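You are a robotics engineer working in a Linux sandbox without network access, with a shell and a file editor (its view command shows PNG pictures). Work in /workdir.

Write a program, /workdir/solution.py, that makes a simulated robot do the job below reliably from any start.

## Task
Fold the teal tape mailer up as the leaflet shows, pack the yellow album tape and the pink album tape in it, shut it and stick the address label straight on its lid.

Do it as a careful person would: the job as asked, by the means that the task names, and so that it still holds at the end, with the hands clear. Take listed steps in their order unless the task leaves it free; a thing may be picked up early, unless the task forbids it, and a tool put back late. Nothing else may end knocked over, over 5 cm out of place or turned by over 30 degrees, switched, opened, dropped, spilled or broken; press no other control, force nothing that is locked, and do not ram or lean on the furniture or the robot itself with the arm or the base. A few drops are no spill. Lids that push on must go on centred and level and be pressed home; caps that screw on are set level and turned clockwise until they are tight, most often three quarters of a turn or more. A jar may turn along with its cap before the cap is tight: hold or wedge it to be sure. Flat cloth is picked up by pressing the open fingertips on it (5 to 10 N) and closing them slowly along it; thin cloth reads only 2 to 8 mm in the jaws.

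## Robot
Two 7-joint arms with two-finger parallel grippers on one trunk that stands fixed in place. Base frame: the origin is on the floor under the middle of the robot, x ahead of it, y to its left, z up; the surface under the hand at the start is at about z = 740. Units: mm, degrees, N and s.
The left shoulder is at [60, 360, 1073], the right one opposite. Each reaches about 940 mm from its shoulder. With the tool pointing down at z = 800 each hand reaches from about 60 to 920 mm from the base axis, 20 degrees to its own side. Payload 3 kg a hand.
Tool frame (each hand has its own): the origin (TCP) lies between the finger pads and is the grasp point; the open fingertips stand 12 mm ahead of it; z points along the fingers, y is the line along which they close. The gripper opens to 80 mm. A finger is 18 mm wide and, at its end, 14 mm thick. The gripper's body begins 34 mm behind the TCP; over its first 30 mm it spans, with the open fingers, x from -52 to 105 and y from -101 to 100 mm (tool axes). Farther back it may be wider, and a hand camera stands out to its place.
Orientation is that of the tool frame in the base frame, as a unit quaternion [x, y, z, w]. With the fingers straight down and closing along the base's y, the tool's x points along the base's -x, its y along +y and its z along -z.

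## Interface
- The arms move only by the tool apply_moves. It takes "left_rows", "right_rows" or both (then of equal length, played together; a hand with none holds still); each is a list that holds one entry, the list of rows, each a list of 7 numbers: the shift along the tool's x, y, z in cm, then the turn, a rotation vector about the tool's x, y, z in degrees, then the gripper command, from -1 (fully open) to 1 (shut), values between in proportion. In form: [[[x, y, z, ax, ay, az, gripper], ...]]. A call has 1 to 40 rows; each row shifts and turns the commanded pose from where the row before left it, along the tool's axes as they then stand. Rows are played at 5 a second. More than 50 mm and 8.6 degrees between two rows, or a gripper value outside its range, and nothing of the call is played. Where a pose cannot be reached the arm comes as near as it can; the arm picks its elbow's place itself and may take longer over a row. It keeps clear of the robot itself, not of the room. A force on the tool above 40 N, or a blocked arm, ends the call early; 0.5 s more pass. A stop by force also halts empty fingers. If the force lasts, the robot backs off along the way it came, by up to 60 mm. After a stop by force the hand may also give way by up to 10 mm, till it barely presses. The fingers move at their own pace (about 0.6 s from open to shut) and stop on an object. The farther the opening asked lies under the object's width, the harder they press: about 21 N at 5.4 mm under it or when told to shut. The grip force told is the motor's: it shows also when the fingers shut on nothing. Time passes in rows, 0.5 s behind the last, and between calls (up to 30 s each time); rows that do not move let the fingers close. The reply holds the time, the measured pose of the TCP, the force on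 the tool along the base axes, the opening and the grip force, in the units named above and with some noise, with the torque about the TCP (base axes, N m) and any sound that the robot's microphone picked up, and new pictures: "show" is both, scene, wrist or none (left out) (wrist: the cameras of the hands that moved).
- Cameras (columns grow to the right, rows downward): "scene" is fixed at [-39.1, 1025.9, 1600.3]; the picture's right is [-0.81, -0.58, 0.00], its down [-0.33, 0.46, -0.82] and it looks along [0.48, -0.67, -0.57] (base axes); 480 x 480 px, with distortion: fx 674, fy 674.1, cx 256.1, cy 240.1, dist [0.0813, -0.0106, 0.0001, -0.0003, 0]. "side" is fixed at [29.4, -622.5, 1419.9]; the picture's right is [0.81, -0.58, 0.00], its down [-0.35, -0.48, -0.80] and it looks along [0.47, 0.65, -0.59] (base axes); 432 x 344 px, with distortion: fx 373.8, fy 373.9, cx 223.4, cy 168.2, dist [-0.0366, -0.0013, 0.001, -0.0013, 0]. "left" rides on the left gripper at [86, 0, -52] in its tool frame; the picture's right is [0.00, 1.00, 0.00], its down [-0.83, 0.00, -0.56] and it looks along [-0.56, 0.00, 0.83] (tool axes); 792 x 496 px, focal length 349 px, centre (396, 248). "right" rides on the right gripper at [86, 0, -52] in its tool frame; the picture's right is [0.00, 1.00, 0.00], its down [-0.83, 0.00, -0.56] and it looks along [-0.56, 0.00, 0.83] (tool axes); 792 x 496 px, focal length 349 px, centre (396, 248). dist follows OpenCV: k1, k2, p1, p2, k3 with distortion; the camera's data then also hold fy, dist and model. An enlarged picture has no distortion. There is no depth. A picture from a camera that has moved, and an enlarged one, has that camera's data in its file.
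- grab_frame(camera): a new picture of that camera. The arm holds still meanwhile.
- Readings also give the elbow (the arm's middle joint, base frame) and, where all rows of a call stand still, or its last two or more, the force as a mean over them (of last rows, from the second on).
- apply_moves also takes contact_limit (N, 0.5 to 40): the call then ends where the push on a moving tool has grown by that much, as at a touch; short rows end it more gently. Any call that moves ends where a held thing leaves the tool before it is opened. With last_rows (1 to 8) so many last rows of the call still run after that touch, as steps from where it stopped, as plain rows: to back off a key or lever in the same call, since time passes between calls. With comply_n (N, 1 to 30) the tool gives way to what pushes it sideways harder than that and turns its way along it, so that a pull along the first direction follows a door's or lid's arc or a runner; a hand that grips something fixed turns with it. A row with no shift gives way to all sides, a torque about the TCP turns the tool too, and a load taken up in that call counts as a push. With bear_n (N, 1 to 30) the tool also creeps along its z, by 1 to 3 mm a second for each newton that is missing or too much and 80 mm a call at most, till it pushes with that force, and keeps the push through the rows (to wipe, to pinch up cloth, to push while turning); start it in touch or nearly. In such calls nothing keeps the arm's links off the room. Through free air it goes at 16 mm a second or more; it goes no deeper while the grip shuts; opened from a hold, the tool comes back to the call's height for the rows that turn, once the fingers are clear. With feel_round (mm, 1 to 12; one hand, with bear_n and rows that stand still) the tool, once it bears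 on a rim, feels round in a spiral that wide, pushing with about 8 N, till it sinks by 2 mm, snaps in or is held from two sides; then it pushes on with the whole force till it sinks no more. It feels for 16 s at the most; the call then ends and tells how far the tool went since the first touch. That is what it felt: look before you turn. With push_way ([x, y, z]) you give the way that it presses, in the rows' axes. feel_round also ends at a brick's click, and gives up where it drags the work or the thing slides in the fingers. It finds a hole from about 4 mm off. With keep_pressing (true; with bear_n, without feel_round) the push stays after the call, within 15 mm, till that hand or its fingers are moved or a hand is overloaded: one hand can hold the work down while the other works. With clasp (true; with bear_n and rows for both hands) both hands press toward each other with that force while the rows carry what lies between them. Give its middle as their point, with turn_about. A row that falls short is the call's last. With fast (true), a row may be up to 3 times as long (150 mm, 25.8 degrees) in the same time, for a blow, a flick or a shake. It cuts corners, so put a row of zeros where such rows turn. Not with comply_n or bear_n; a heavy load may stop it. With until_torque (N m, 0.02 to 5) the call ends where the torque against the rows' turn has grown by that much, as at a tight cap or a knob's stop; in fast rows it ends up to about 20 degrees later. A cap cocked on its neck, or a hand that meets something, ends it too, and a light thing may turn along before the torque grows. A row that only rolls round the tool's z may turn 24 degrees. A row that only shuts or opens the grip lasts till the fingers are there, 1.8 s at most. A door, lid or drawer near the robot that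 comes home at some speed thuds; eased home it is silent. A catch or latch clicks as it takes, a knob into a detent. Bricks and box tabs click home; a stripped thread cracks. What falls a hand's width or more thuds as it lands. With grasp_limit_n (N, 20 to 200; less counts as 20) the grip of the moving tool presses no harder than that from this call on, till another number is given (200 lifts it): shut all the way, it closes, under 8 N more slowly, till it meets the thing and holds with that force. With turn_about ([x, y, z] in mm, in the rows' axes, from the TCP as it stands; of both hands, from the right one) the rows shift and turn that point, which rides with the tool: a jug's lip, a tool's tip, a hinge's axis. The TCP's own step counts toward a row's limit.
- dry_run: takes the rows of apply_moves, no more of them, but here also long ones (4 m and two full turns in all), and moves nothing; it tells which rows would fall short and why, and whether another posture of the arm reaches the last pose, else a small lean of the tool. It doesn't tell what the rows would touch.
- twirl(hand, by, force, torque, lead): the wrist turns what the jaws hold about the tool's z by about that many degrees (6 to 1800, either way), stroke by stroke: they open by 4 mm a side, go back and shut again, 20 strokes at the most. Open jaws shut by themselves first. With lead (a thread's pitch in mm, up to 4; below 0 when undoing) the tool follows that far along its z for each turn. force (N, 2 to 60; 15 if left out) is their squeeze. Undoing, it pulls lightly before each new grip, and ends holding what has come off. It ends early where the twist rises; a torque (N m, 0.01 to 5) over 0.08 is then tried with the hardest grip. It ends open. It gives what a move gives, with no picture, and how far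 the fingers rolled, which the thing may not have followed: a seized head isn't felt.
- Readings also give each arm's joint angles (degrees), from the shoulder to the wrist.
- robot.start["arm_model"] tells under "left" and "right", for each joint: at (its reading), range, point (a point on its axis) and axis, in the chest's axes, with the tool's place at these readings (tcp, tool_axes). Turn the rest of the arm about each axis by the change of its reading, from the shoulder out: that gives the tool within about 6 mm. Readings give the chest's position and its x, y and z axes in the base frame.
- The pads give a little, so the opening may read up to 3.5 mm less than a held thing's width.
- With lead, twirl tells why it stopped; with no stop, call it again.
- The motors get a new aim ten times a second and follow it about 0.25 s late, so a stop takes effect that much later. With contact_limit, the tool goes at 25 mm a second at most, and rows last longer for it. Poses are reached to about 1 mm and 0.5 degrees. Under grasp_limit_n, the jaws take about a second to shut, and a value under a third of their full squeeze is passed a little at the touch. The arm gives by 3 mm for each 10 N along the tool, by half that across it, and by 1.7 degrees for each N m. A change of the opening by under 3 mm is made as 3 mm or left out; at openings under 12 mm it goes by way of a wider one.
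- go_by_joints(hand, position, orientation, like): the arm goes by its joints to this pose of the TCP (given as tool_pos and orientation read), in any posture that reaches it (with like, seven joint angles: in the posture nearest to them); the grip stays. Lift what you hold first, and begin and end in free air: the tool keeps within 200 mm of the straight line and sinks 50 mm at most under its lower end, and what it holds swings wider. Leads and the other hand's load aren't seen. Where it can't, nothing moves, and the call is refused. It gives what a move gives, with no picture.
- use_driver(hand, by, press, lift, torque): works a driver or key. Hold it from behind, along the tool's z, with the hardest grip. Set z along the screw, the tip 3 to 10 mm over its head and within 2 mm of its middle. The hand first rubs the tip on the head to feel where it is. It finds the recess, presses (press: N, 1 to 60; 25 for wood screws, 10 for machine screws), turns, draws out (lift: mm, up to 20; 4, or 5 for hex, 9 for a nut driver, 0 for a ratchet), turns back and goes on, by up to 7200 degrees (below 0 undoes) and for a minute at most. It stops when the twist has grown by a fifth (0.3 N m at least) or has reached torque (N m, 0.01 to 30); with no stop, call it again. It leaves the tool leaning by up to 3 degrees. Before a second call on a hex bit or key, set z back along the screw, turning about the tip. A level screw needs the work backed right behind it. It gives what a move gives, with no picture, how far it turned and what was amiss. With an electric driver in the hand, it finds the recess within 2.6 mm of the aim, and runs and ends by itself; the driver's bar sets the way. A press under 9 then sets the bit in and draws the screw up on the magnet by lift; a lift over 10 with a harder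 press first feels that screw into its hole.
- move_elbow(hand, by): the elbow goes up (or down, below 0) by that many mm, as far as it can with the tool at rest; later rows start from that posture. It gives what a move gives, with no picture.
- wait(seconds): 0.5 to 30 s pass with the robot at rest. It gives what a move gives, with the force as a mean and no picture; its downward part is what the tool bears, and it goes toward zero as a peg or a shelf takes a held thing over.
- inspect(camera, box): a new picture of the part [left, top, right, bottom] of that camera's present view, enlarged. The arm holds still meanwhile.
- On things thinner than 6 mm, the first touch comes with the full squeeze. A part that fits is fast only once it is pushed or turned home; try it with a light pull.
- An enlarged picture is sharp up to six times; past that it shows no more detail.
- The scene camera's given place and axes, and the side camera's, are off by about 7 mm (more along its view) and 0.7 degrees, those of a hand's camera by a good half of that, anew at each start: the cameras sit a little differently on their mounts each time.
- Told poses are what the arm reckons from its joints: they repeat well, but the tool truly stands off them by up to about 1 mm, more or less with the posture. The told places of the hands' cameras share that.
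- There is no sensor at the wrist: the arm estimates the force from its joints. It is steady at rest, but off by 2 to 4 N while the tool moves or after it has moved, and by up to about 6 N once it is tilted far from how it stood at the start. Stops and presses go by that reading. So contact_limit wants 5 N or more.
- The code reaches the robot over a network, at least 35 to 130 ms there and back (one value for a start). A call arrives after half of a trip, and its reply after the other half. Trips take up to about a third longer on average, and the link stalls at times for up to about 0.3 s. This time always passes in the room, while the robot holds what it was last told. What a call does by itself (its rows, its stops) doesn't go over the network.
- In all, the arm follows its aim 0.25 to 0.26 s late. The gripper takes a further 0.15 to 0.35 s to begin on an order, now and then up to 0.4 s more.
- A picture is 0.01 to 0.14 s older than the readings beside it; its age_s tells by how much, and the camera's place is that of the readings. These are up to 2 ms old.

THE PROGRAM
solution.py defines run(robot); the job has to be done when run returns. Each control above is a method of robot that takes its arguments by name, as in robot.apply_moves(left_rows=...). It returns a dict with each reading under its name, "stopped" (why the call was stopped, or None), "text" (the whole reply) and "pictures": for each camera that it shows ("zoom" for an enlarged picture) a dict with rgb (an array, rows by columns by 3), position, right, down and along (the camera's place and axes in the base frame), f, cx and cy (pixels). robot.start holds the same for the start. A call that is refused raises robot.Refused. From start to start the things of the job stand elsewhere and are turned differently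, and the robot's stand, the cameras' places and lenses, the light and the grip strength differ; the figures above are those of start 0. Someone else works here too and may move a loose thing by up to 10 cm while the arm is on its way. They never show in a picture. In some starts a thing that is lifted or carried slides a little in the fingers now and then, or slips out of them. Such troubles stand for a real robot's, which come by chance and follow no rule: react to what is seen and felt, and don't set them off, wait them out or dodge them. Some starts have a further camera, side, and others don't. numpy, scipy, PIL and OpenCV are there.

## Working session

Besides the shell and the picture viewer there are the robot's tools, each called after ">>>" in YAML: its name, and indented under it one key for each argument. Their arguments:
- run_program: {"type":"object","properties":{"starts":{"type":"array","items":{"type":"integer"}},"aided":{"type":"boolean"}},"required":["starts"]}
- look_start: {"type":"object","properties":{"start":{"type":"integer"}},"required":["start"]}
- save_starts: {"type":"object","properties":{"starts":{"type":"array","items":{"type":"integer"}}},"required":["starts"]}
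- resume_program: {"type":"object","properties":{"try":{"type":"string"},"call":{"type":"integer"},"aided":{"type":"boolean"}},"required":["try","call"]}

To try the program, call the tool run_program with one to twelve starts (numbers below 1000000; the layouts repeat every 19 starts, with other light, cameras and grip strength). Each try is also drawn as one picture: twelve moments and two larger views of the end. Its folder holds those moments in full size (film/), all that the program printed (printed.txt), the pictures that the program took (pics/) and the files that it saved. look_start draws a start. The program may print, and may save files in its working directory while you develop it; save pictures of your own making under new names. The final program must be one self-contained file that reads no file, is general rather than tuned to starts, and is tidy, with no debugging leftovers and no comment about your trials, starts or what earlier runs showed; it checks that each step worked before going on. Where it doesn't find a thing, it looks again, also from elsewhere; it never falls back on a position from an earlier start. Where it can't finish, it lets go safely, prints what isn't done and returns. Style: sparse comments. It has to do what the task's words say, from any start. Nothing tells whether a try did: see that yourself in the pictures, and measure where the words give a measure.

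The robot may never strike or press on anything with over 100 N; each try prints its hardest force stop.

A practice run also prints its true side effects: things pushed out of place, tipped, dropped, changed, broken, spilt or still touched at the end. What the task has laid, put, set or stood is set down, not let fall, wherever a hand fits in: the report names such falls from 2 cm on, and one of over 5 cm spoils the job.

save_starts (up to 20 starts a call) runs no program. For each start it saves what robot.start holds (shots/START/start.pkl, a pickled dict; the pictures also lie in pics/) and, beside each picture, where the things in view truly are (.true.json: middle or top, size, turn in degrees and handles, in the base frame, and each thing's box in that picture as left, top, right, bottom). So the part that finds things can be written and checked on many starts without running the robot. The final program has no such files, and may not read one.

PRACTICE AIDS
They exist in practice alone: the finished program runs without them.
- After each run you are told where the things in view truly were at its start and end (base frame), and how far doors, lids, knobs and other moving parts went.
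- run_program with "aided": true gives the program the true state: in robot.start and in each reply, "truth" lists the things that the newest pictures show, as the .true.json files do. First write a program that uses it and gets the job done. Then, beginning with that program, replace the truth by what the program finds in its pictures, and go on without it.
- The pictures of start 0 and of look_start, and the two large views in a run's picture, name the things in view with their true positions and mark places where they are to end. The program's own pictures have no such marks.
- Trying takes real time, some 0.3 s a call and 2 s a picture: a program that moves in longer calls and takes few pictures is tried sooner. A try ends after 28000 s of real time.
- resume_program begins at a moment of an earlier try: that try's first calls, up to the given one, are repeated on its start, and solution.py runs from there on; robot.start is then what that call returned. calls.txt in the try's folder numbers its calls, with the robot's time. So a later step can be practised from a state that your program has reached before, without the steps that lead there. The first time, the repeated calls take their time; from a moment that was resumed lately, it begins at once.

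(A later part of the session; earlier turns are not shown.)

View /workdir/v/ends_128.png

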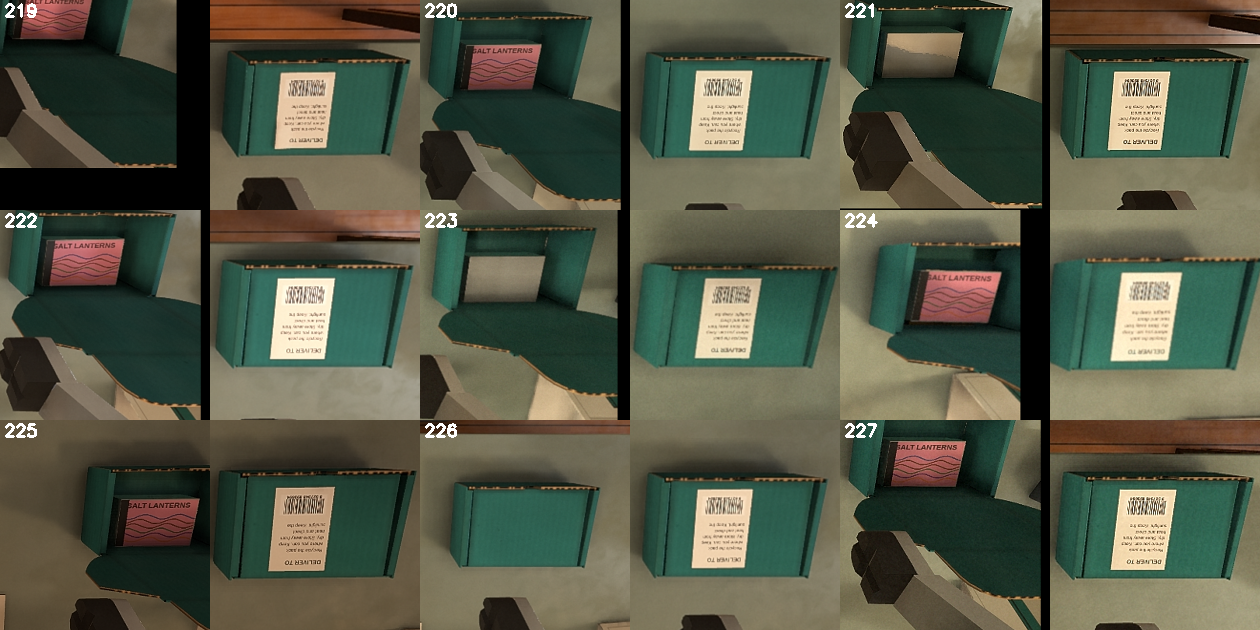

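```bash
cd /workdir; ls runs/128_start223; cat runs/128_start223/printed.txt; head -5 runs/128_start223/calls.txt; wc -l runs/128_start2*/calls.txt; cat sum.sh
```

```text
calls.txt
film
film.png
pics
printed.txt
solution.py
The mailer is folded, packed, shut and labelled.
1 1.2 s apply_moves
2 2.9 s apply_moves
3 7.3 s go_by_joints
4 11.3 s go_by_joints
5 11.3 s grab_frame
  240 runs/128_start219/calls.txt
  225 runs/128_start220/calls.txt
  222 runs/128_start221/calls.txt
  243 runs/128_start222/calls.txt
  235 runs/128_start223/calls.txt
  226 runs/128_start224/calls.txt
  239 runs/128_start225/calls.txt
  255 runs/128_start226/calls.txt
  223 runs/128_start227/calls.txt
 2108 total
#!/bin/bash
for d in runs/$1_*; do echo "== ${d#runs/} L$(( ${d##*start} % 19 )) $(grep -c '^press' $d/trace.txt)pr $(grep -c '^sq0' $d/trace.txt)sq $(grep '^c68' $d/trace.txt | cut -d' ' -f2 | tr '\n' ' ')"; grep -E '^  !|^again|^fail|moved|> change' $d/trace.txt | grep -v 'changed by as much' | sed 's/stopped in //; s/ #[0-9]* t[0-9]*//' | cut -c1-${2:-130}; done
```

```bash
cd /workdir; for s in 221 223 226 219 224; do echo $s $(ls runs/128_start$s/pics/*.png | xargs -n1 basename | sed 's/.png//' | tr '\n' ' '); done; cat t_crop.py
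```

```text
221 000_left 000_right 000_scene 000_side 006_left 007_right 012_left 013_right 016_left 017_right 022_left 023_right 026_left 027_right 052_left 129_right 130_left 131_right 132_left 133_right 135_right 142_left 143_right 150_right 151_left 152_right 161_right 162_left 163_right 164_left 165_right 167_right 174_left 175_right 181_right 183_left 184_right 227_left 228_right 229_left 230_right 231_left 232_right 236_left 248_right 261_left 262_right 263_left 264_right
223 000_left 000_right 000_scene 000_side 006_left 007_right 012_left 013_right 016_left 017_right 022_left 023_right 026_left 027_right 052_left 142_right 143_left 144_right 145_left 146_right 148_right 155_left 156_right 163_right 164_left 165_right 174_right 175_left 176_right 177_left 178_right 180_right 187_left 188_right 194_right 195_left 196_right 240_left 241_right 242_left 243_right 244_left 245_right 250_right 262_left 275_left 276_right 277_left 278_right
226 000_left 000_right 000_scene 000_side 006_left 007_right 012_left 013_right 016_left 017_right 022_left 023_right 026_left 027_right 052_left 130_right 131_left 132_right 133_left 134_right 137_right 143_left 144_right 151_right 152_left 153_right 162_right 163_left 164_right 165_left 166_right 169_right 175_left 176_right 183_right 184_left 185_right 228_left 229_right 230_left 231_right 232_left 233_right 275_right 287_left 301_left 302_right 303_left 304_right
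219 000_left 000_right 000_scene 000_side 006_left 007_right 012_left 013_right 016_left 017_right 022_left 023_right 026_left 027_right 052_left 129_right 130_left 131_right 132_left 133_right 136_right 143_left 144_right 150_right 151_left 152_right 161_right 162_left 163_right 164_left 165_right 168_right 174_left 175_right 182_right 183_left 184_right 227_left 228_right 229_left 230_right 231_left 232_right 236_left 243_left 244_right 246_left 247_right 254_left 266_right 279_left 280_right 281_left 282_right
224 000_left 000_right 000_scene 000_side 006_left 007_right 012_left 013_right 016_left 017_right 022_left 023_right 026_left 027_right 052_left 132_right 133_left 134_right 135_left 136_right 139_right 145_left 146_right 153_right 154_left 155_right 164_right 165_left 166_right 167_left 168_right 171_right 177_left 178_right 185_right 186_left 187_right 230_left 231_right 232_left 233_right 234_left 235_right 241_right 252_left 266_left 267_right 268_left 269_right
import sys,cv2,numpy as np,os
def crop(f,r=95):
    im=cv2.imread(f); b,g,rr=cv2.split(im.astype(float)); m=((g-rr)/(g+rr+20)>0.25).astype(np.uint8)
    m=cv2.morphologyEx(m,cv2.MORPH_CLOSE,np.ones((25,25)))
    n,l,st,c=cv2.connectedComponentsWithStats(m); k=1+st[1:,4].argmax(); x,y=st[k,0]+min(st[k,2]//2,85),st[k,1]+min(st[k,3]//2,60)
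    im=cv2.copyMakeBorder(im,200,200,200,200,0); t=cv2.resize(im[y+200-r:y+200+r,x+200-r:x+200+r],(300,300),interpolation=cv2.INTER_CUBIC)
    cv2.putText(t,os.path.basename(f)[:3],(4,16),0,0.55,(255,255,255),2); return t
cv2.imwrite('v/two.png',np.hstack([crop(f) for f in sys.argv[1:]]))
```

```bash
cd /workdir; cat p_job.py
```

```text
class Pinch:
    """A grip on the front wall, up mm above its crease and v mm from its middle."""

    def __init__(self, frame, up, v, out=0):
        self.frame, self.up, self.v, self.out, self.lean = frame, up, v, out, 0

    def at(self, tilt=0, lean=0, dz=0, inward=0, **how):
        """The floor is tipped up about its back crease by tilt; the wall leans from the vertical by lean."""
        f, r = self.frame, 113 - inward
        crease = f.at(56.5 - r * cos(tilt), self.v, 1.4 + r * sin(tilt))
        return tip(crease + (self.up + dz) * f.dir(sin(lean), 0, cos(lean)), f.tool(90, lean, self.out), **how)


class Job:
    def __init__(self, robot):
        self.robot, self.arms = robot, Arms(robot)
        self.go, self.wait = self.arms.go, self.arms.wait
        self.mounts = {h: np.zeros(6) for h in SIDE}
        self.box = self.pinch = self.rack = self.feeder = self.stray = None
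        self.edge = self.lane = self.skew = 0
        self.slots, self.carrying = [-35, 35], None

    def park(self, **ways):
        """Takes these hands, each by its own first waypoints, up to where they overlook the table."""
        home = {h: tip(vec(395, self.lane + 235 * SIDE[h], TABLE + 325), BASE.tool(0, 20), 80) for h in ways}
        if any(ways.values()):
            self.go({h: way or [to()] for h, way in ways.items()})
        try:
            self.go({h: self.arms.travel(h, home[h]) for h in ways})
        except Failed:
            if any(self.arms.fingertips(h)[2] < TABLE + 140 for h in ways):
                raise
        for h in ways:
            self.arms.swing(h, home[h], ELBOW_OUT)

    def let_go(self):
        """Sets down what is carried, opens the jaws and takes both hands clear."""
        arms = self.arms
        arms.goal = dict(arms.aim)
        if self.carrying and arms.width(self.carrying) > 10:
            self.go({self.carrying: [to(arms.goal[self.carrying][0] * [1, 1, 0] + (TABLE + 12) * Z)]}, contact_limit=8)
        self.carrying = None
        for h, (p, M, gap) in list(arms.goal.items()):
            if p[2] < TABLE + 280:
                with suppress(Failed):
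                    self.go({h: [jaws(max(gap, min(arms.width(h) + 16, 80)), rest=4), to(p - 50 * M[:, 2], speed=60)]})
        self.park(**{h: arms.travel(h, arms.rise(h, 200)) for h in SIDE})

    def attempt(self, step):
        """Runs a step that begins with both hands parked; where it fails, they let go and it begins anew."""
        for tries_left in (2, 1, 0):
            try:
                return step()
            except Failed as trouble:
                self.tell(f'again: {trouble}', *SIDE)  #D
                if not tries_left:
                    raise
                print(f'Trying again: {trouble}.')
                self.let_go()

    def expect_grip(self, hand, least, most, what):
        if 'MOCK' in globals(): return  #D
        if not least <= self.arms.width(hand) <= most:
            raise Failed(f'{what} is not in the {hand} hand')

    # ---- finding things

    def look(self, *hands):
        return [View(self.robot.grab_frame(camera=h)['pictures'][h], self.mounts[h], self.arms.width(h)) for h in hands]

    def look_from(self, x, y, z, camera, back):
        self.go({h: [BASE.of(h).tip(x, y + self.lane * SIDE[h], z, BASE.of(h).tool(camera, back))] for h in SIDE})
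        views = self.look(*SIDE)
        self.park(left=[], right=[])
        return views

    def find(self, what, search, least):
        """Searches the pictures of the parked hands; while nothing fits well enough, they look from other places."""
        for place in (None, (445, 185, 325, 25, 20), (415, 285, 325, -20, 20)):
            frame, share = search(self.look_from(*place) if place else self.look(*SIDE))
            self.seen(what, frame, share)  #D
            if share >= least:
                return frame
        raise Failed(f'{what} is not to be seen')

    def spot_mat(self, views):
        front, _ = scan(views, MAT_FRONT, Frame((320, 0, TABLE), 0), (200, 0), 5, [0])
        return scan(views[:1], MAT_END, Frame(front.origin + 620 * Y, 0), (0, 240), 4, [0])

    def set_room(self, corner):
        """The mat's near left corner tells where the table begins and where the free lane on it runs."""
        self.edge, self.lane = corner.origin[:2] - (4, 617)

    def find_box(self, least):
        self.box = self.find('the mailer', lambda views: locate(views, BOX, self.box, 110, 24), least)

    def follow_box(self, views):
        """True if the box has been moved since it was last found."""
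        seen, share = settle(views, BOX, self.box)
        self.seen('follow mailer', seen, share)  #D
        if share > 0.25 and seen.apart(self.box) < 8:
            return False
        seen, share = locate(views, BOX, self.box, 110, 24)
        self.seen('moved mailer', seen, share)  #D
        if share > 0.33:
            self.box = seen
        return share > 0.33

    def calibrate(self, views, blank):
        """Fits the blank's outline, and with it how the cameras sit on the hands."""
        slack = [(mount, (3, 3, 5, 0.4, 0.4, 0.4)) for mount in self.mounts.values()] + [(view.shift, [0.5] * 3) for view in views]
        return settle(views, BLANK, blank, (14, 7, 4, 3), slack=slack)

    # ---- front and back wall

    def reach_blank(self):
        """Finds the blank and brings the hands over it. Returns the one that is to hold it down, and the other one."""
        def search(parked):
            views[:] = parked + self.look_from(470, 140, 290, 110, 0)
            return self.calibrate(views, locate(views, BLANK, Frame((500, 0, TABLE), 0), (240, 300), 48, 12)[0])

        views = []
        self.box = self.find('the flat mailer', search, 0.75)
        corner, share = self.spot_mat(views[:2])
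        self.seen('the mat again', corner, share)  #D
        if share > 0.42:
            self.set_room(corner)
        self.feeder = self.find('the label', self.spot_label, 0.8)
        far = {h: max(np.linalg.norm(p[:2] - (60, 360 * SIDE[h])) for p in (self.box.at(210, 0, 0), self.site().at(245, 0, 0))) for h in SIDE}
        A, B = ('right', 'left') if far['left'] > max(790, far['right']) else SIDE
        a, b = self.box.of(A), self.box.of(B)
        self.go({A: [a.tip(100, 22, 90, a.tool(0, 30), 80)], B: [b.tip(-140, 25, 120, b.tool(60), 0), b.tip(-140, 25, 80, b.tool(90))]})
        close = self.look(A, B)
        seen, share = settle(close, BLANK, self.box, (14, 7, 4))
        self.seen('close flat mailer', seen, share)  #D
        if share < 0.6 or seen.apart(self.box) > 6:
            raise Failed('the mailer has been moved')
        self.box, _ = self.calibrate(views + close, self.box)
        self.seen('final flat mailer', self.box, _)  #D
        return A, B

    def take_front_wall(self):
        """A holds the blank down while B lifts its front edge and takes it between the jaws."""
        A, B = self.reach_blank()
        a, b = self.box.of(A), self.box.of(B)
        MA, MB, ahead = a.tool(0, 30), b.tool(90), b.dir(1, 0, 0)

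        def edge(t, r, v):
            return b.at(56.5 - r * cos(t), v, r * sin(t))

        def shove(t, lean, speed):
            M = b.tool(90, lean)
            return tip(edge(t, 167.5 + t / 20, 25) - 14 * across(M, ahead), M, speed=speed)

        def pad(p, lean, w, deep=0, **how):
            M = b.tool(90, lean)
            return tip(p + across(M, ahead) * w / 2 + deep * M[:, 2], M, w, **how)

        self.go({A: [a.tip(100, 22, 40, MA, 80)] + a.press(100, 22, 7.3, MA, 80, 8), B: [b.tip(-140, 25, 30, MB)]})
        self.tell('hold', A)  #D
        for z in (0, 1.1, 2):  # the table's edge may be in the way
            self.go({B: b.press(-138, 25, z, MB, 0, 1) + [b.tip(-125, 25, z - 0.3, MB, speed=12)]})
            self.tell('push', B)  #D
            if b.local(self.arms.fingertips(B))[0] > -133.5:
                break
        self.go({B: [shove(3, 0, 12), shove(10, 0, 40), shove(20, -6, 60), shove(30, -12, 60)]})
        self.tell('shove', B)  #D
        self.wait(2)
        self.go({B: [b.tip(-140, 25, 60, b.tool(90, -12), speed=100), pad(b.at(-132, 60, 45), -15, 44),
                     pad(b.at(-130, 60, 7), -15, 44, speed=80)]})
        self.tell('hop', B)  #D
        top = edge(40, 172, 60)
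        self.go({B: [pad(b.at(-114, 60, 7), -15, 44, speed=30)]
                 + [pad(edge(t, 172, 60), lean, 44, 10, speed=60) for t, lean in ((12, -18), (22, -24), (32, -30), (40, -35))]})
        self.tell('scoop', B)  #D
        self.go({B: [pad(top, -35, 40, 24, speed=40), pad(top, -35, 20, 24), pad(edge(40, 171, 60), -35, 0, 24, speed=15, rest=3)]})
        self.tell('pinch', A, B)  #D
        self.expect_grip(B, 1.5, 5, 'the front wall')
        self.pinch = pinch = Pinch(b, 40, 60)
        self.go({B: [pinch.at(t, lean, speed=80) for t, lean in ((22, -25), (12, -12), (4, 0))]})
        self.stand(B)
        self.go({A: [a.tip(105, 22, 40, MA), a.tip(60, 140, 150, a.tool(30))], B: [pinch.at(dz=2)]})
        return A, B

    def stand(self, hand):
        """Presses the front wall down on the table, which tells how high the jaws have it."""
        self.expect_grip(hand, 1.5, 5, 'the front wall')
        self.go({hand: [self.pinch.at(dz=-13, speed=14, rest=2)]}, contact_limit=22)
        self.pinch.up = self.arms.fingertips(hand)[2] - TABLE - 0.4
        if 'MOCK' in globals(): self.pinch.up = 33  #D
        self.tell('stood', *SIDE)  #D

    def site(self, worker=None):
        """Where the box is folded: in the free lane, not too near the label feeder or the working hand's shoulder."""
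        x, y = max(self.edge + 72, min(465 if worker else 440, self.edge + 165)), self.lane
        if worker == 'left':
            y = np.clip(self.feeder.at(38, 0, 0)[1] - 327, y - 15, y)
        if worker == 'right':
            x = max(x, 125 + np.sqrt(max(312 ** 2 - (160 + y) ** 2, 0)))
        return Frame((x, y, TABLE), 0)

    def packing_site(self):
        x = self.site().origin[0]
        return Frame((x, max(self.lane + 40, -45, 371 - x), TABLE), 0)

    def slide(self, hand, site):
        """The hand on the front wall draws the box to this site."""
        if site.apart(self.box) > 1:
            pinch = self.pinch
            way = [pinch.at(lean=pinch.lean, dz=2)]
            self.box, pinch.frame = site, site.of(hand)
            self.go({hand: way + [pinch.at(lean=pinch.lean, dz=2, speed=80), pinch.at(lean=pinch.lean)]})
            self.tell('slid', hand)  #D

    def turn_over(self, A, B):
        """Turns the floor over like a page and back, while A holds the lid down at first."""
        a, pinch = self.box.of(A), self.pinch
        M = a.tool(10, 10)
        self.go({A: [a.tip(150, 60, 120, M, 50), a.tip(210, 35, 50, M)] + a.press(210, 35, 7.3, M, 50, 7)})
        self.tell('lid', A)  #D
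        self.go({B: [pinch.at(t, lean, speed=90) for t, lean in
                     ((10, 0), (25, 0), (40, 0), (55, -5), (70, -10), (85, -18), (100, -22))]
                 + [pinch.at(100, -22, inward=5, speed=20)]})
        self.tell('T100', B)  #D
        self.go({A: [a.tip(215, 40, 40, M), a.tip(215, 60, 290, M), a.tip(150, 200, 290, M), a.tip(10, 260, 280, a.tool(45))]})
        self.tell('off', B)  #D
        self.go({B: [pinch.at(t, lean, inward=d, speed=90) for t, lean, d in
                     ((105, -13, 4), (112, -5, 3), (118, 2, 4), (125, 10, 3), (131, 14, 4), (138, 22, 3))]})
        self.tell('T138', B)  #D
        self.wait(5)
        self.go({B: [pinch.at(t, lean, speed=120) for t, lean in
                     ((120, 0), (100, -20), (80, -30), (60, -30), (40, -22), (20, -10), (4, 0))] + [pinch.at(speed=15)]})
        self.tell('turned', B)  #D

    def crease_back_wall(self, A, B):
        for _ in range(3):
            self.turn_over(A, B)
            views = self.look(A)
            fits = {angle: fit(views, WINGS, self.box.at(56.5, 0, 1.4), self.box.axes @ rot(Y, -angle), (20, 10, 5), (2, 2, 1, 0.5, 10, 1))
                    for angle in (65, 30)}
            share, angle = max((share, angle - x[4]) for angle, (x, share) in fits.items())
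            self.seen(f'back wall {angle:.0f}', None, share)  #D
            if 'MOCK' in globals(): angle = 65  #D
            if share < 0.7 or angle > 55:
                return self.expect_grip(B, 1.5, 5, 'the front wall')
            self.stand(B)
            self.go({B: [self.pinch.at(dz=2)]})
        raise Failed('the back wall does not stay up')

    def hold_wall(self, hand, up, v, out, lean):
        f = self.box.of(hand)
        self.pinch = pinch = Pinch(f, up, v, out)
        self.go({hand: [f.tip(-56.5, v + 28, 105, f.tool(90, 0, out), 24), pinch.at(dz=45),
                        pinch.at(lean=lean, speed=80), jaws(0, rest=4)]})
        self.tell('take', hand)  #D
        self.expect_grip(hand, 1.5, 5, 'the front wall')

    def off_wall(self, hand, by):
        p, M, _ = self.arms.goal[hand]
        return [jaws(17, rest=4), to(p - by * M[:, 2])]

    def hand_over(self, hand, up, v, out, then_lean):
        """The free hand takes the front wall and the other one lets go of it."""
        other = OTHER[hand]
        g = self.box.of(other)
        self.hold_wall(hand, up, v, out, -3)
        self.go({other: self.off_wall(other, 65) + [g.tip(-30, 130, 120, g.tool(0, 8, 20), 0)],
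                 hand: [to(rest=6), self.pinch.at(lean=then_lean, dz=-1)]})
        self.pinch.lean = then_lean
        if self.arms.elbow_is_up(other):
            self.park(**{other: []})
        self.tell('handed', hand)  #D

    # ---- ears and side walls

    def push_ear(self, f, end, angle, M, r=30, wall=90):
        """The waypoint that holds an ear of the front (end 1) or back wall (end -1) folded in by angle."""
        up, inward, side = f.dir(-end * cos(wall), 0, sin(wall)), f.dir(end * sin(wall), 0, cos(wall)), f.dir(0, 1, 0)
        along, push = side * cos(angle) + inward * sin(angle), inward * cos(angle) - side * sin(angle)
        return poke(f.at(-end * 56.5, 84, 1.4) + 38 * up + r * along - 1.4 * push, push, M, speed=70)

    def fold_back_ear(self, hand):
        f = self.box.of(hand)
        M, N = f.tool(0, 0, 20), f.tool(50, -15, 35)

        def outer(u, v, z, w=80, **how):
            return tip(f.at(u, v, z) - (w / 2 + 7) * across(N, f.dir(1, 1, 0)), N, w, **how)

        self.go({hand: [f.tip(25, 115, 140, f.tool(50, 0, 30), 80), outer(55, 143, 72), outer(102, 143, 66), outer(104, 130, 46, speed=100),
                        outer(100, 130, 32, speed=100)]})
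        self.tell('be', hand)  #D
        self.go({hand: [outer(72, 130, 32, speed=70), outer(52, 127, 32, speed=70), outer(36, 120, 33, 70, speed=70),
                        outer(26, 110, 34, 60, speed=70)]})
        self.tell('be1', hand)  #D
        self.go({hand: [outer(26, 130, 45, 60), outer(22, 145, 85, 60), f.tip(35, 155, 85, f.tool(0, -10), 0),
                        f.tip(44, 150, 44, f.tool(0, -10), speed=120)]
                 + [self.push_ear(f, -1, angle, f.tool(0, lean, out), wall=wall)
< truncated lines 298-624 >
...led(before):
                return
            fallen = taken and self.spot_change(before)
            if fallen and self.slots and self.on_holder(fallen):  # it is hemmed in until the other tape is gone
                self.stray, fallen, slots, before = fallen, None, self.slots, self.look('right')[0]
            if fallen or not slots:
                self.retrieve(fallen or self.stray)
            else:
                self.slots = slots
                self.take_tape()
            if 'MOCK' in globals(): mock_took(self)  #D
            self.lay_tape(floor, lean)

        slots, before = self.slots, self.look('right')[0]
        self.attempt(bring)
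        if not self.has_filled(before):
            raise Failed('the tape does not lie in the mailer')

    def tip_back(self):
        """Tips the box by its front wall so that the tapes slide back, out of the tuck flap's way. The left hand keeps hold."""
        self.attempt(self.take_tray)
        if 'MOCK' in globals(): MOCK.extra.clear()  #D
        if self.box.apart(self.packing_site()) > 12:
            self.slide('left', self.packing_site())
        up = [self.pinch.at(t, t - 1, speed=70) for t in (0, 3, 14, 25, 36)]
        self.go({'left': up})
        self.tell('tipped', 'left')  #D
        self.go({'left': up[::-1]})
        self.tell('level', 'left')  #D
        self.expect_grip('left', 1.5, 5, 'the front wall')

    def pack(self):
        self.pack_tape(2.8, 35)
        self.tip_back()
        self.leave_tray('left')
        self.pack_tape(19.8, 43)
        self.mark('packed')  #D

    # ---- wings, tuck flap and lid

    def lean_on(self, hand):
        """Holds the box down by one double wall. Returns the waypoint that does so."""
        f = self.box.of(hand)
        M = f.tool(90, 0, 43)
        way = [f.tip(-20, 170, 170, f.tool(70, 0, 30), 80), f.tip(0, 110, 110, M)] + f.press(0, 90, 64.3, M, 80, 8)
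        self.go({hand: way})
        self.tell('lean', hand)  #D
        return way[-1]

    def fold_wing(self, hand):
        """Turns the wing forward between the jaws, then squeezes it against the lid so that it stays folded."""
        f = self.box.of(hand)
        clear = f.tip(0, 150, 220, f.tool(80, 0, 15), 20)

        def held(angle, up=0, w=None, **how):
            M = rot(Z, f.side * angle) @ f.tool(90, 0, 25)
            return tip(f.at(56.5 - 36 * sin(angle), 77.5 + 36 * cos(angle), 126) - up * M[:, 2], M, w, **how)

        def front(u, v, out, w=50, z=126, speed=60):
            return f.tip(u + w / 2, v, z, f.tool(90, 0, out), w, speed=speed)

        self.go({hand: [clear, f.tip(45, 130, 185, f.tool(90, -8, 20), 44), held(0, 36), held(0, speed=100), jaws(0, rest=4)]})
        self.tell('wpinch', hand)  #D
        self.expect_grip(hand, 1.5, 5, 'the wing')
        self.go({hand: [held(angle, speed=60) for angle in (15, 30, 45, 60, 75, 90)] + [to(rest=8)]})
        self.tell('w90', hand)  #D
        self.go({hand: [held(65, speed=60), held(60, w=30, rest=4), held(60, 60, speed=120), front(30, 120, 15, 20, 175, 220),
                        front(52, 130, 18, 24, 160, 220), front(54, 130, 22, 28, 134, 150)]})
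        self.tell('wpre', hand)  #D
        self.go({hand: [front(46, 122, 28, 40, 130), front(34, 106, 36), front(26, 86, 48), front(26, 70, 56), front(30, 58, 60)]})
        self.tell('wing', hand)  #D
        self.go({hand: [jaws(30), jaws(14), jaws(8, rest=3)]})
        self.tell('wsq', hand)  #D
        self.wait(3)
        self.go({hand: [jaws(50, rest=4), front(28, 85, 50, speed=80), front(20, 112, 30), front(0, 125, 15, z=170, speed=220), clear]})
        self.tell('woff', hand)  #D

    def crease_tuck(self, hand):
        f = self.box.of(hand)

        def palm(u, z, **how):
            return f.tip(u, 30, z - 46, f.tool(90), 80, **how)

        def held(angle, w=None, **how):
            return f.tip(56.5 - 18 * sin(angle), 30, 172 + 18 * cos(angle), f.tool(90, -angle), w, **how)

        self.go({hand: [palm(-20, 300), palm(54, 300), held(0, speed=120), jaws(0, rest=4)]})
        self.tell('tuck', hand)  #D
        self.expect_grip(hand, 1.5, 5, 'the tuck flap')
        self.go({hand: [held(angle, speed=60) for angle in (20, 40, 58)] + [to(rest=7), held(35), held(25, 40), jaws(80, rest=3),
                                                                           palm(52, 232, speed=100)]})
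        self.tell('bent', hand)  #D
        self.go({hand: [palm(u, z, speed=25) for u, z in ((50, 222), (38, 213), (27, 199), (20, 176))]})
        self.tell('palm', hand)  #D
        self.wait(2)
        self.go({hand: [palm(18, 290, speed=120)]})
        self.tell('creased', hand)  #D

    def shut_lid(self, hand):
        """One open finger brings the lid down while the other keeps the tuck flap bent until it is inside."""
        f, other = self.box.of(hand), OTHER[hand]
        g = self.box.of(other)

        def skewed(gap, lean):
            return f.tool(102.7 - np.degrees(np.arccos(gap / 82)), lean)

        def cage(lid, tuck, gap, up=0, **how):
            t, lean = lid + tuck, 30 - lid
            p = f.at(56.5 - 110 * sin(lid) - 31 * sin(t) + 1.4 * cos(t), 28, 62 + up + 110 * cos(lid) + 31 * cos(t) + 1.4 * sin(t))
            return tip(p + gap / 2 * f.dir(cos(lean), 0, -sin(lean)), skewed(gap, lean), 80, **how)

        def on_lid(lid, lean, gap, deep=0):
            p = f.at(56.5 - 82 * sin(lid) + 1.4 * cos(lid), 28, 62 + 82 * cos(lid) + 1.4 * sin(lid) - deep)
            return tip(p - gap / 2 * f.dir(cos(lean), 0, -sin(lean)), skewed(gap, lean), 80, speed=40)

        self.go({hand: [cage(0, 35, 52, up=35), cage(0, 35, 52, speed=80)] + [cage(*c, speed=60) for c in (
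            (0, 50, 52), (0, 70, 52), (0, 85, 46), (8, 90, 38), (16, 92, 35), (24, 94, 35), (32, 96, 35), (40, 99, 35))]})
        for tuck in (114, 118, 122):  # a tuck flap that is not bent enough lands on the front wall
            way = [cage(48, tuck - 6, 35, speed=60), cage(54, tuck, 36, speed=40), cage(61, tuck, 36, speed=30),
                   cage(67, tuck - 3, 36, speed=30, rest=1)]
            self.go({hand: way})
            self.tell(f'c68 {self.arms.short_of(hand, way[-1]):.1f}', hand)  #D
            if self.arms.short_of(hand, way[-1]) < 4.5:
                break
            self.go({hand: [cage(54, tuck, 36, speed=40)]})
        else:
            raise Failed('the tuck flap does not go in')
        self.go({hand: [on_lid(*c) for c in ((70, -22, 42), (74, -10, 48), (82, 0, 52), (90, 4, 52), (90, 4, 52, 4), (90, 4, 52, 8))]})
        self.tell('shut', hand)  #D
        if self.arms.fingertips(hand)[2] > TABLE + 66:
            raise Failed('the lid does not go down')
        self.wait(4)
        self.park(**{hand: [on_lid(90, 4, 52, -30), f.tip(0, 80, 170, f.tool(50, 10))],
                     other: [g.tip(0, 110, 100, g.tool(90, 0, 43), speed=60), g.tip(0, 150, 200, g.tool(70, 10, 10))]})
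        self.tell('closed')  #D

    def close(self):
        self.tip_back()
        self.fold_wing('right')
        self.slide('left', Frame((self.site().origin[0], max(min(self.lane, 20), self.rack.origin[1] + 300, -45), TABLE), 0))
        hold = self.lean_on('right')
        f = self.box.of('left')
        self.go({'left': self.off_wall('left', 50) + [f.tip(-60, 110, 150, f.tool(85, 0, 15))]})
        self.tell('let go')  #D
        for step in (self.fold_wing, self.crease_tuck, self.shut_lid):
            self.go({'right': [hold]})
            self.mark(step.__name__)  #D
            step('left')
        self.find_box(0.6)
        ajar = min(view.mean(teal, self.box.of(h), range(-40, -29, 5), [-72], [92]) for h, view in zip(SIDE, self.look(*SIDE)))
        self.seen('ajar', None, ajar)  #D
        if ajar > 0.3:
            raise Failed('the lid does not stay shut')
        self.mark('closed')  #D

    # ---- label

    def spot_label(self, views):
        return locate(views[:1], ON_FEEDER, Frame((self.edge + 150, self.lane + 380, TABLE), 0), (170, 230), 60)

    def label_tool(self, f, bend=60):
        """Jaws astride the label's first third when it is bent up, the hand leaning to its own side by the skew."""
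        return rot(f.dir(sin(bend), 0, cos(bend)), -f.side * self.skew) @ f.tool(90, bend - 90)

    def under_label(self, f, u, z, w=80, **how):
        M = self.label_tool(f)
        return tip(f.at(u, 0, z) + w / 2 * across(M, Z), M, w, **how)

    def reach_label(self, label):
        """Brings the hand that is best placed for it over the label: the left one, unless that stands too near its shoulder."""
        def strain(choice):
            hand, self.skew = choice
            room = np.linalg.norm(from_shoulder(hand, *self.under_label(label.of(hand), -33, 70)[:2]))
            return self.skew + max(300 - room, room - 720, 0) / 2

        for hand, self.skew in sorted(((h, skew) for h in SIDE for skew in range(0, 36, 5)), key=strain):
            f = label.of(hand)
            way = [self.under_label(f, u, z) for u, z in ((-45, 135), (-57, 85), (-50, 58), (-33, 70), (-6, 150), (-50, 58))]
            if 'no clear posture' in self.arms.shortfall(hand, way):
                continue
            if hand == 'right':
                self.go({'left': [BASE.tip(480, 680, 380, BASE.tool(0, 20))]})
            first = [to(way[0][0] + 60 * Z - 50 * way[0][1][:, 2] * (hand == 'right'), way[0][1])]
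            if not self.arms.shortfall(hand, first + way):
                self.go({hand: first + way[:1]})
                return hand
            if self.arms.swing(hand, way[0], AT_FEEDER[hand]) and not self.arms.shortfall(hand, way):
                self.tell('swung', hand)  #D
                return hand
            self.park(left=[], right=[])
        raise Failed('the label is out of reach')

    def peel_label(self):
        """Bends the label's free end up, pinches it and peels the rest off. Returns the hand that has it."""
        label = self.find('the label', self.spot_label, 0.8)
        hand = self.reach_label(label)
        self.tell(f'skew{hand[0]}{self.skew}', hand)  #D
        seen, _ = locate(self.look(hand), ON_FEEDER, label, 104, 24)
        self.seen('close label', seen, _)  #D
        if seen.apart(label) > 10:
            raise Failed('the label has been moved')
        f = label.of(hand)
        M = self.label_tool(f)

        def under(*place, **how):
            return self.under_label(f, *place, **how)

        self.go({hand: [under(-57, 85), under(-50, 58, speed=100), under(-36, 52, speed=60, rest=1)]})
        self.tell('lab', hand)  #D
        self.go({hand: [under(u, z, speed=30) for u, z in ((-33, 70), (-28, 80), (-24, 85))] + [under(-23, 86, 12, speed=45)]})
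        self.tell('labup', hand)  #D
        self.go({hand: [under(-22, 87, 0, speed=20, rest=4)]})
        self.tell('labpinch', hand)  #D
        self.go({hand: [f.tip(u, 0, z, M, speed=40) for u, z in ((-18, 105), (-10, 125), (-6, 150))]})
        with suppress(Failed):
            self.go({hand: [f.tip(8, 0, 215, M, speed=150)]})
        self.tell('peeled', hand)  #D
        self.mark('label')  #D
        return hand

    def label_place(self):
        return Frame(self.box.at(-1, -18.5, 61.5), self.box.yaw)

    def sight_label(self, views, f):
        """The frame to lay the label by, and the tool's axes, that make up for how it sits in the jaws."""
        point, axes = f.at(-5, 0, 80), rot(Z, f.yaw) @ rot(Y, 45)
        middle = point + 45 * axes[:, 0]
        x, share = fit(views, HANGING, middle, axes, (24, 12, 6, 4), (10, 10, 1.5, 1.5, 4, 8))
        self.seen(f'hanging {x.round(1)}', None, share)  #D
        if share < 0.6:
            raise Failed('the label is not in the hand')
        turn = rot(axes[:, 2], -x[5])
        shift = middle + turn @ (point - middle - axes[:, :2] @ x[:2]) - point
        return Frame(f.origin + shift, f.yaw, f.side), turn @ self.label_tool(f, 45)

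    def stick_label(self):
        """Lays the label on from its far end; the other hand holds it down while the finger comes off the glue."""
        hand = self.peel_label()
        other = OTHER[hand]
        f = self.label_place().of(hand)
        first = f.tip(-5, 0, 160, self.label_tool(f, 45), speed=150)
        if not self.arms.swing(hand, first, OVER_LID):
            self.go({hand: self.arms.travel(hand, first)})
        self.park(**{other: []})
        for _ in range(2):
            f, g = self.label_place().of(hand), self.label_place().of(other)
            aside = (self.lane - f.origin[1]) * g.side
            above = [g.tip(50, aside + 130, 240, g.tool(110, 15), 0), g.tip(85, aside + 10, 190, g.tool(175, 22))]
            self.go({hand: [f.tip(-5, 0, 80, self.label_tool(f, 45), speed=80)]})
            self.go({other: above})
            self.tell('hanging', hand, other)  #D
            views = self.look(other)
            if not self.follow_box(views):
                break
        e, M = self.sight_label(views, f)
        N, flat = g.tool(175, 33, -6), f.tool(0)
        touch = 9 * abs(N[2, 0]) + 14 * abs(N[2, 1])
        self.go({hand: [e.tip(u, 0, z, M, speed=30, rest=1) for u, z in ((-4, 72), (-4, 58), (-12.5, 50), (-19, 32), (-26.3, 11.5))]})
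        self.tell('laid', hand)  #D
        self.mark('laid')  #D
        self.go({other: [g.tip(80, 0, 70, N), g.tip(50, 0, 40, N)] + g.press(30, 0, touch, N, 0, 5)})
        self.tell('labhold', other)  #D
        self.go({hand: [e.tip(-19.3, 0, 19, M, 20, speed=14, rest=1), e.tip(-34, 0, 19, M, speed=20, rest=1), e.tip(-58, 0, 28, M, speed=40)]})
        self.tell('away', hand)  #D
        self.park(**{other: [g.tip(38, 0, 30, N, speed=60), g.tip(80, 0, 70, N), *above[::-1]]})
        way = [f.tip(-45, 0, 70, M), f.tip(0, 0, 70, f.tool(60)), f.tip(30, 0, 40, flat, 0)]
        for u in (30, 0, -30):
            way += f.press(u, 0, 0, flat, 0, 4) + [to(rest=2), f.tip(u, 0, 12, flat, speed=60)]
        self.go({hand: way})
        self.tell('stuck', hand)  #D
        self.park(**{hand: [f.tip(0, 20, 100, f.tool(0, 10))]})

    def label(self):
        self.attempt(self.stick_label)
        self.find_box(0.6)
        place = self.label_place()
        seen = self.find('the label on the lid', lambda views: locate(views, ON_LID, place, 50, 30), 0.7)
        if abs(seen.yaw - place.yaw) > 5:
            raise Failed('the label is askew')


def run(robot):
    job = Job(robot)
    steps = [('folding the mailer', job.erect), ('packing the tapes', job.pack), ('shutting the mailer', job.close),
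             ('sticking the label on', job.label)]
    for done, (_, step) in enumerate(steps):
        try:
            step()
        except Exception as trouble:
            if not isinstance(trouble, (Failed, robot.Refused)): raise  #D
            with suppress(Failed, robot.Refused):
                job.let_go()
            print(f'Stopped: {trouble}. Not done:', ', '.join(name for name, _ in steps[done:]) + '.')
            return
    print('The mailer is folded, packed, shut and labelled.')
```

```bash
cd /workdir; python3 - <<'E'
import cv2,numpy as np
rows=[]
for s,ns in ((221,(131,152,184)),(223,(144,165,196)),(226,(132,153,185)),(219,(131,152,184))):
    ims=[]
    for n in ns:
        im=cv2.imread(f'runs/128_start{s}/pics/{n:03d}_right.png'); im=cv2.resize(im,(475,298),interpolation=cv2.INTER_AREA)
        cv2.putText(im,f'{s} #{n}',(4,16),0,0.55,(255,255,255),2); ims.append(im)
    rows.append(np.hstack(ims))
cv2.imwrite('v/chk.png',np.vstack(rows))
E
sed -n 295,460p p_job.py | grep -v '#D'
```

```text
        self.go({hand: [outer(26, 130, 45, 60), outer(22, 145, 85, 60), f.tip(35, 155, 85, f.tool(0, -10), 0),
                        f.tip(44, 150, 44, f.tool(0, -10), speed=120)]
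                 + [self.push_ear(f, -1, angle, f.tool(0, lean, out), wall=wall)
                    for angle, lean, out, wall in ((45, -12, 4, 80), (90, -12, 14, 82), (140, -10, 20, 78))]})
        self.wait(3)
        self.go({hand: [f.tip(10, 85, 45, M, speed=120), f.tip(0, 110, 90, M)]})

    def fold_front_ear(self, hand, most):
        f = self.box.of(hand)
        M = f.tool(0, 0, 20)
        self.go({hand: [f.tip(-82, 122, 100, f.tool(10, 6, 8), 0), f.tip(-80, 119, 42, f.tool(10, 6, 8), speed=120)]
                 + [self.push_ear(f, 1, angle, f.tool(0, back, out), 35) for angle, back, out in ((10, 6, 8), (45, 3, 12), (90, 0, 20))]
                 + [self.push_ear(f, 1, most, M)]})
        self.wait(3)
        self.go({hand: [f.tip(-15, 85, 45, M, speed=120), f.tip(0, 110, 90, M)]})

    def raise_side(self, hand, tilt, sag, most):
        """The other hand tips the box back so that a finger gets under the side flap and can fold it up."""
        f, other, pinch = self.box.of(hand), OTHER[hand], self.pinch
        normal = f.dir(sin(tilt), 0, cos(tilt))
        start = f.at(56.5 - 108.5 * cos(tilt), 88, 1.4 + 108.5 * sin(tilt))

        def under(angle, out, deep=18, **how):
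            M = f.tool(25, tilt - 49, out)
            p = start + 96 * (f.dir(0, cos(angle), 0) + sin(angle) * normal)
            push = f.dir(0, -sin(angle), 0) + cos(angle) * normal
            push -= M[:, 2] * (push @ M[:, 2])
            push /= np.linalg.norm(push)
            return poke(p + deep * M[:, 2] - 2 * push, push, M, **how)

        def tipped(t):
            return pinch.at(t, t - sag * min(1, (t + 20) / 55), dz=-2 * (t == 0), speed=70)

        self.go({hand: [f.tip(-20, 160, 160, f.tool(20, 0, -5), 0), under(-5, -10, -40)], other: [tipped(t) for t in (17, 35, tilt)]})
        self.go({hand: [under(-5, -10, -15), under(-5, -10, speed=80)] + [under(angle, out, speed=70) for angle, out in
                        ((10, -8), (25, 0), (45, 8), (65, 15), (80, 18), (88, 18), most)]})
        self.wait(2)
        self.go({hand: [under(70, 15), under(45, 8), under(40, 8, -20), f.tip(-20, 195, 160, f.tool(10))]})
        self.go({other: [tipped(t) for t in (35, 17, 3, 0)]})

    def square_walls(self, hand):
        """Stands the back wall upright, where the holding hand keeps it by its ear, and flexes the lid back out of the side flap's way."""
        f, other = self.box.of(hand), OTHER[hand]
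        M = f.tool(0)

        def behind(angle, r=203, **how):
            return f.tip(65.5 + r * cos(angle), 30, 1.4 + r * sin(angle), M, 0, **how)

        def before(angle, **how):
            return f.tip(45.5 + 135 * sin(angle), 30, 62 + 135 * cos(angle), M, 0, **how)

        self.go({hand: [f.tip(0, 120, 260, M, 0), behind(65, 275), behind(50, 240), behind(50)]
                 + [behind(angle, speed=150) for angle in (60, 70, 80, 90)] + [behind(95, speed=100)],
                 other: [self.pinch.at(lean=-8, speed=50)]})
        self.go({other: [self.pinch.at(lean=lean, speed=10, rest=2) for lean in (0, 4, 7)]})
        self.go({hand: [behind(85), behind(82, 255), f.tip(10, 30, 255, M), before(-12), before(23, speed=70, rest=4),
                        before(-10, speed=100), f.tip(0, 60, 255, M), f.tip(0, 150, 260, M), f.tip(0, 200, 150, f.tool(0, 0, 10))]})

    def roll_side(self, hand):
        """Rolls the side flap up, over the ears and down inside."""
        f = self.box.of(hand)

        def inner(v, z, w, out=10, **how):
            M = f.tool(0, 0, out)
            return tip(f.at(-np.clip(z / 10 - 2, 0, 8), v, z) + (w / 2 + 7) * across(M, f.dir(0, 1, 0)), M, w, **how)

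        self.go({hand: [inner(200, 110, 0, 0), inner(192, 76, 0, 0), inner(169, 88, 0, 5, speed=80), inner(150, 101, 14, speed=60),
                        inner(132, 109, 25, speed=60), inner(114, 113, 36, speed=50, rest=1), inner(98, 114, 36, speed=40)]})
        self.go({hand: [inner(*c, speed=35, rest=1) for c in ((86, 108, 36), (77, 96, 36), (63, 85, 36), (52, 68, 36, 8),
                                                              (47, 47, 39, 4), (50, 36, 36, 0), (52, 23, 36, -5))]})
        self.lock_side(hand)

    def lock_side(self, hand):
        """A rolling squeeze brings the tabs into the mouths of their slots; the palm then presses them home."""
        f, other = self.box.of(hand), OTHER[hand]

        def astride(v, out, z=24, w=None, speed=10, rest=0):
            return f.tip(0, v, z, f.tool(0, 0, out), w, speed=speed, rest=rest)

        self.arms.heard = ''
        for presses in [(12, 9, 6.5)] + [(12, 9, 6.5, 4.5)] * 5:
            self.go({hand: [astride(79, -5, w=0, speed=25, rest=3), astride(82, -3), astride(83, 0, rest=2), astride(84, 6, rest=2)]})
            self.go({hand: [astride(85, 0, rest=3)], other: [self.pinch.at(dz=-1, speed=10)]})
            if self.arms.width(hand) < 11:
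                self.go({hand: [astride(85, -4, rest=1), astride(85, -8, rest=2)]})
                self.go({hand: [jaws(14, rest=2), astride(95, -2, rest=2)]})
                for z in presses:
                    self.go({hand: [astride(95, -2, z, rest=3)]})
                    if self.arms.heard.count('click') >= 2:
                        self.go({hand: [astride(86, 0, 21, 20, 20), astride(85, 0, 90, speed=80)]})
                        return
            self.go({hand: [astride(83, 0, w=22, speed=20), astride(80, -5, speed=20)]})
        raise Failed(f'the tabs of the {hand} wall are not home')

    def take_tray(self):
        self.find_box(0.4)
        f = self.box.of('left')
        self.go({'left': [f.tip(-60, 120, 170, f.tool(60, 5, 10), 24)]})
        self.hold_wall('left', 44, 56, 22, -1)

    def leave_tray(self, hand):
        f = self.box.of(hand)
        self.park(**{hand: self.off_wall(hand, 40) + [f.tip(-62, 90, 130, f.tool(70, 5, 10)), f.tip(-50, 150, 200, f.tool(30, 15))]})

    def erect(self):
        self.park(**{h: [self.arms.rise(h, 330)] for h in SIDE})
        self.set_room(self.find('the mat', self.spot_mat, 0.42))
        self.park(left=[], right=[])
        A, B = self.attempt(self.take_front_wall)
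        self.slide(B, self.site())
        self.crease_back_wall(A, B)
        self.slide(B, self.site(A))
        self.fold_back_ear(A)
        self.hand_over(A, 23, 69, 22, -10)
        self.slide(A, self.site(B))
        self.fold_back_ear(B)
        self.fold_front_ear(B, 150)
        self.raise_side(B, 44, 25, (100, 20))
        self.square_walls(B)
        self.roll_side(B)
        self.hand_over(B, 40, 56, 25, -3)
        self.slide(B, self.site(A))
        self.fold_front_ear(A, 155)
        self.raise_side(A, 39, 6, (94, 16))
        self.pinch.lean = -1
        self.go({B: [self.pinch.at(lean=-1, dz=-2, speed=20)]})
        self.roll_side(A)
        a = self.box.of(A)
        self.park(**{A: [a.tip(0, 130, 180, a.tool(0, 15))]})
        self.slide(B, self.packing_site())
        self.leave_tray(B)

    # ---- tapes

    def spot_tapes(self, view, places, reach, turn):
        """The rack's frame, from the tops of the tapes that still stand in it."""
        tops = Shape(colour, *[TAPE_TOP + v * Y for v in self.slots])
        fits = [scan([view], tops, place, reach, 2, np.arange(-turn, turn + 1, 1.5)) for place in places]
        return settle([view], tops, max(fits, key=lambda found: found[1])[0])
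```

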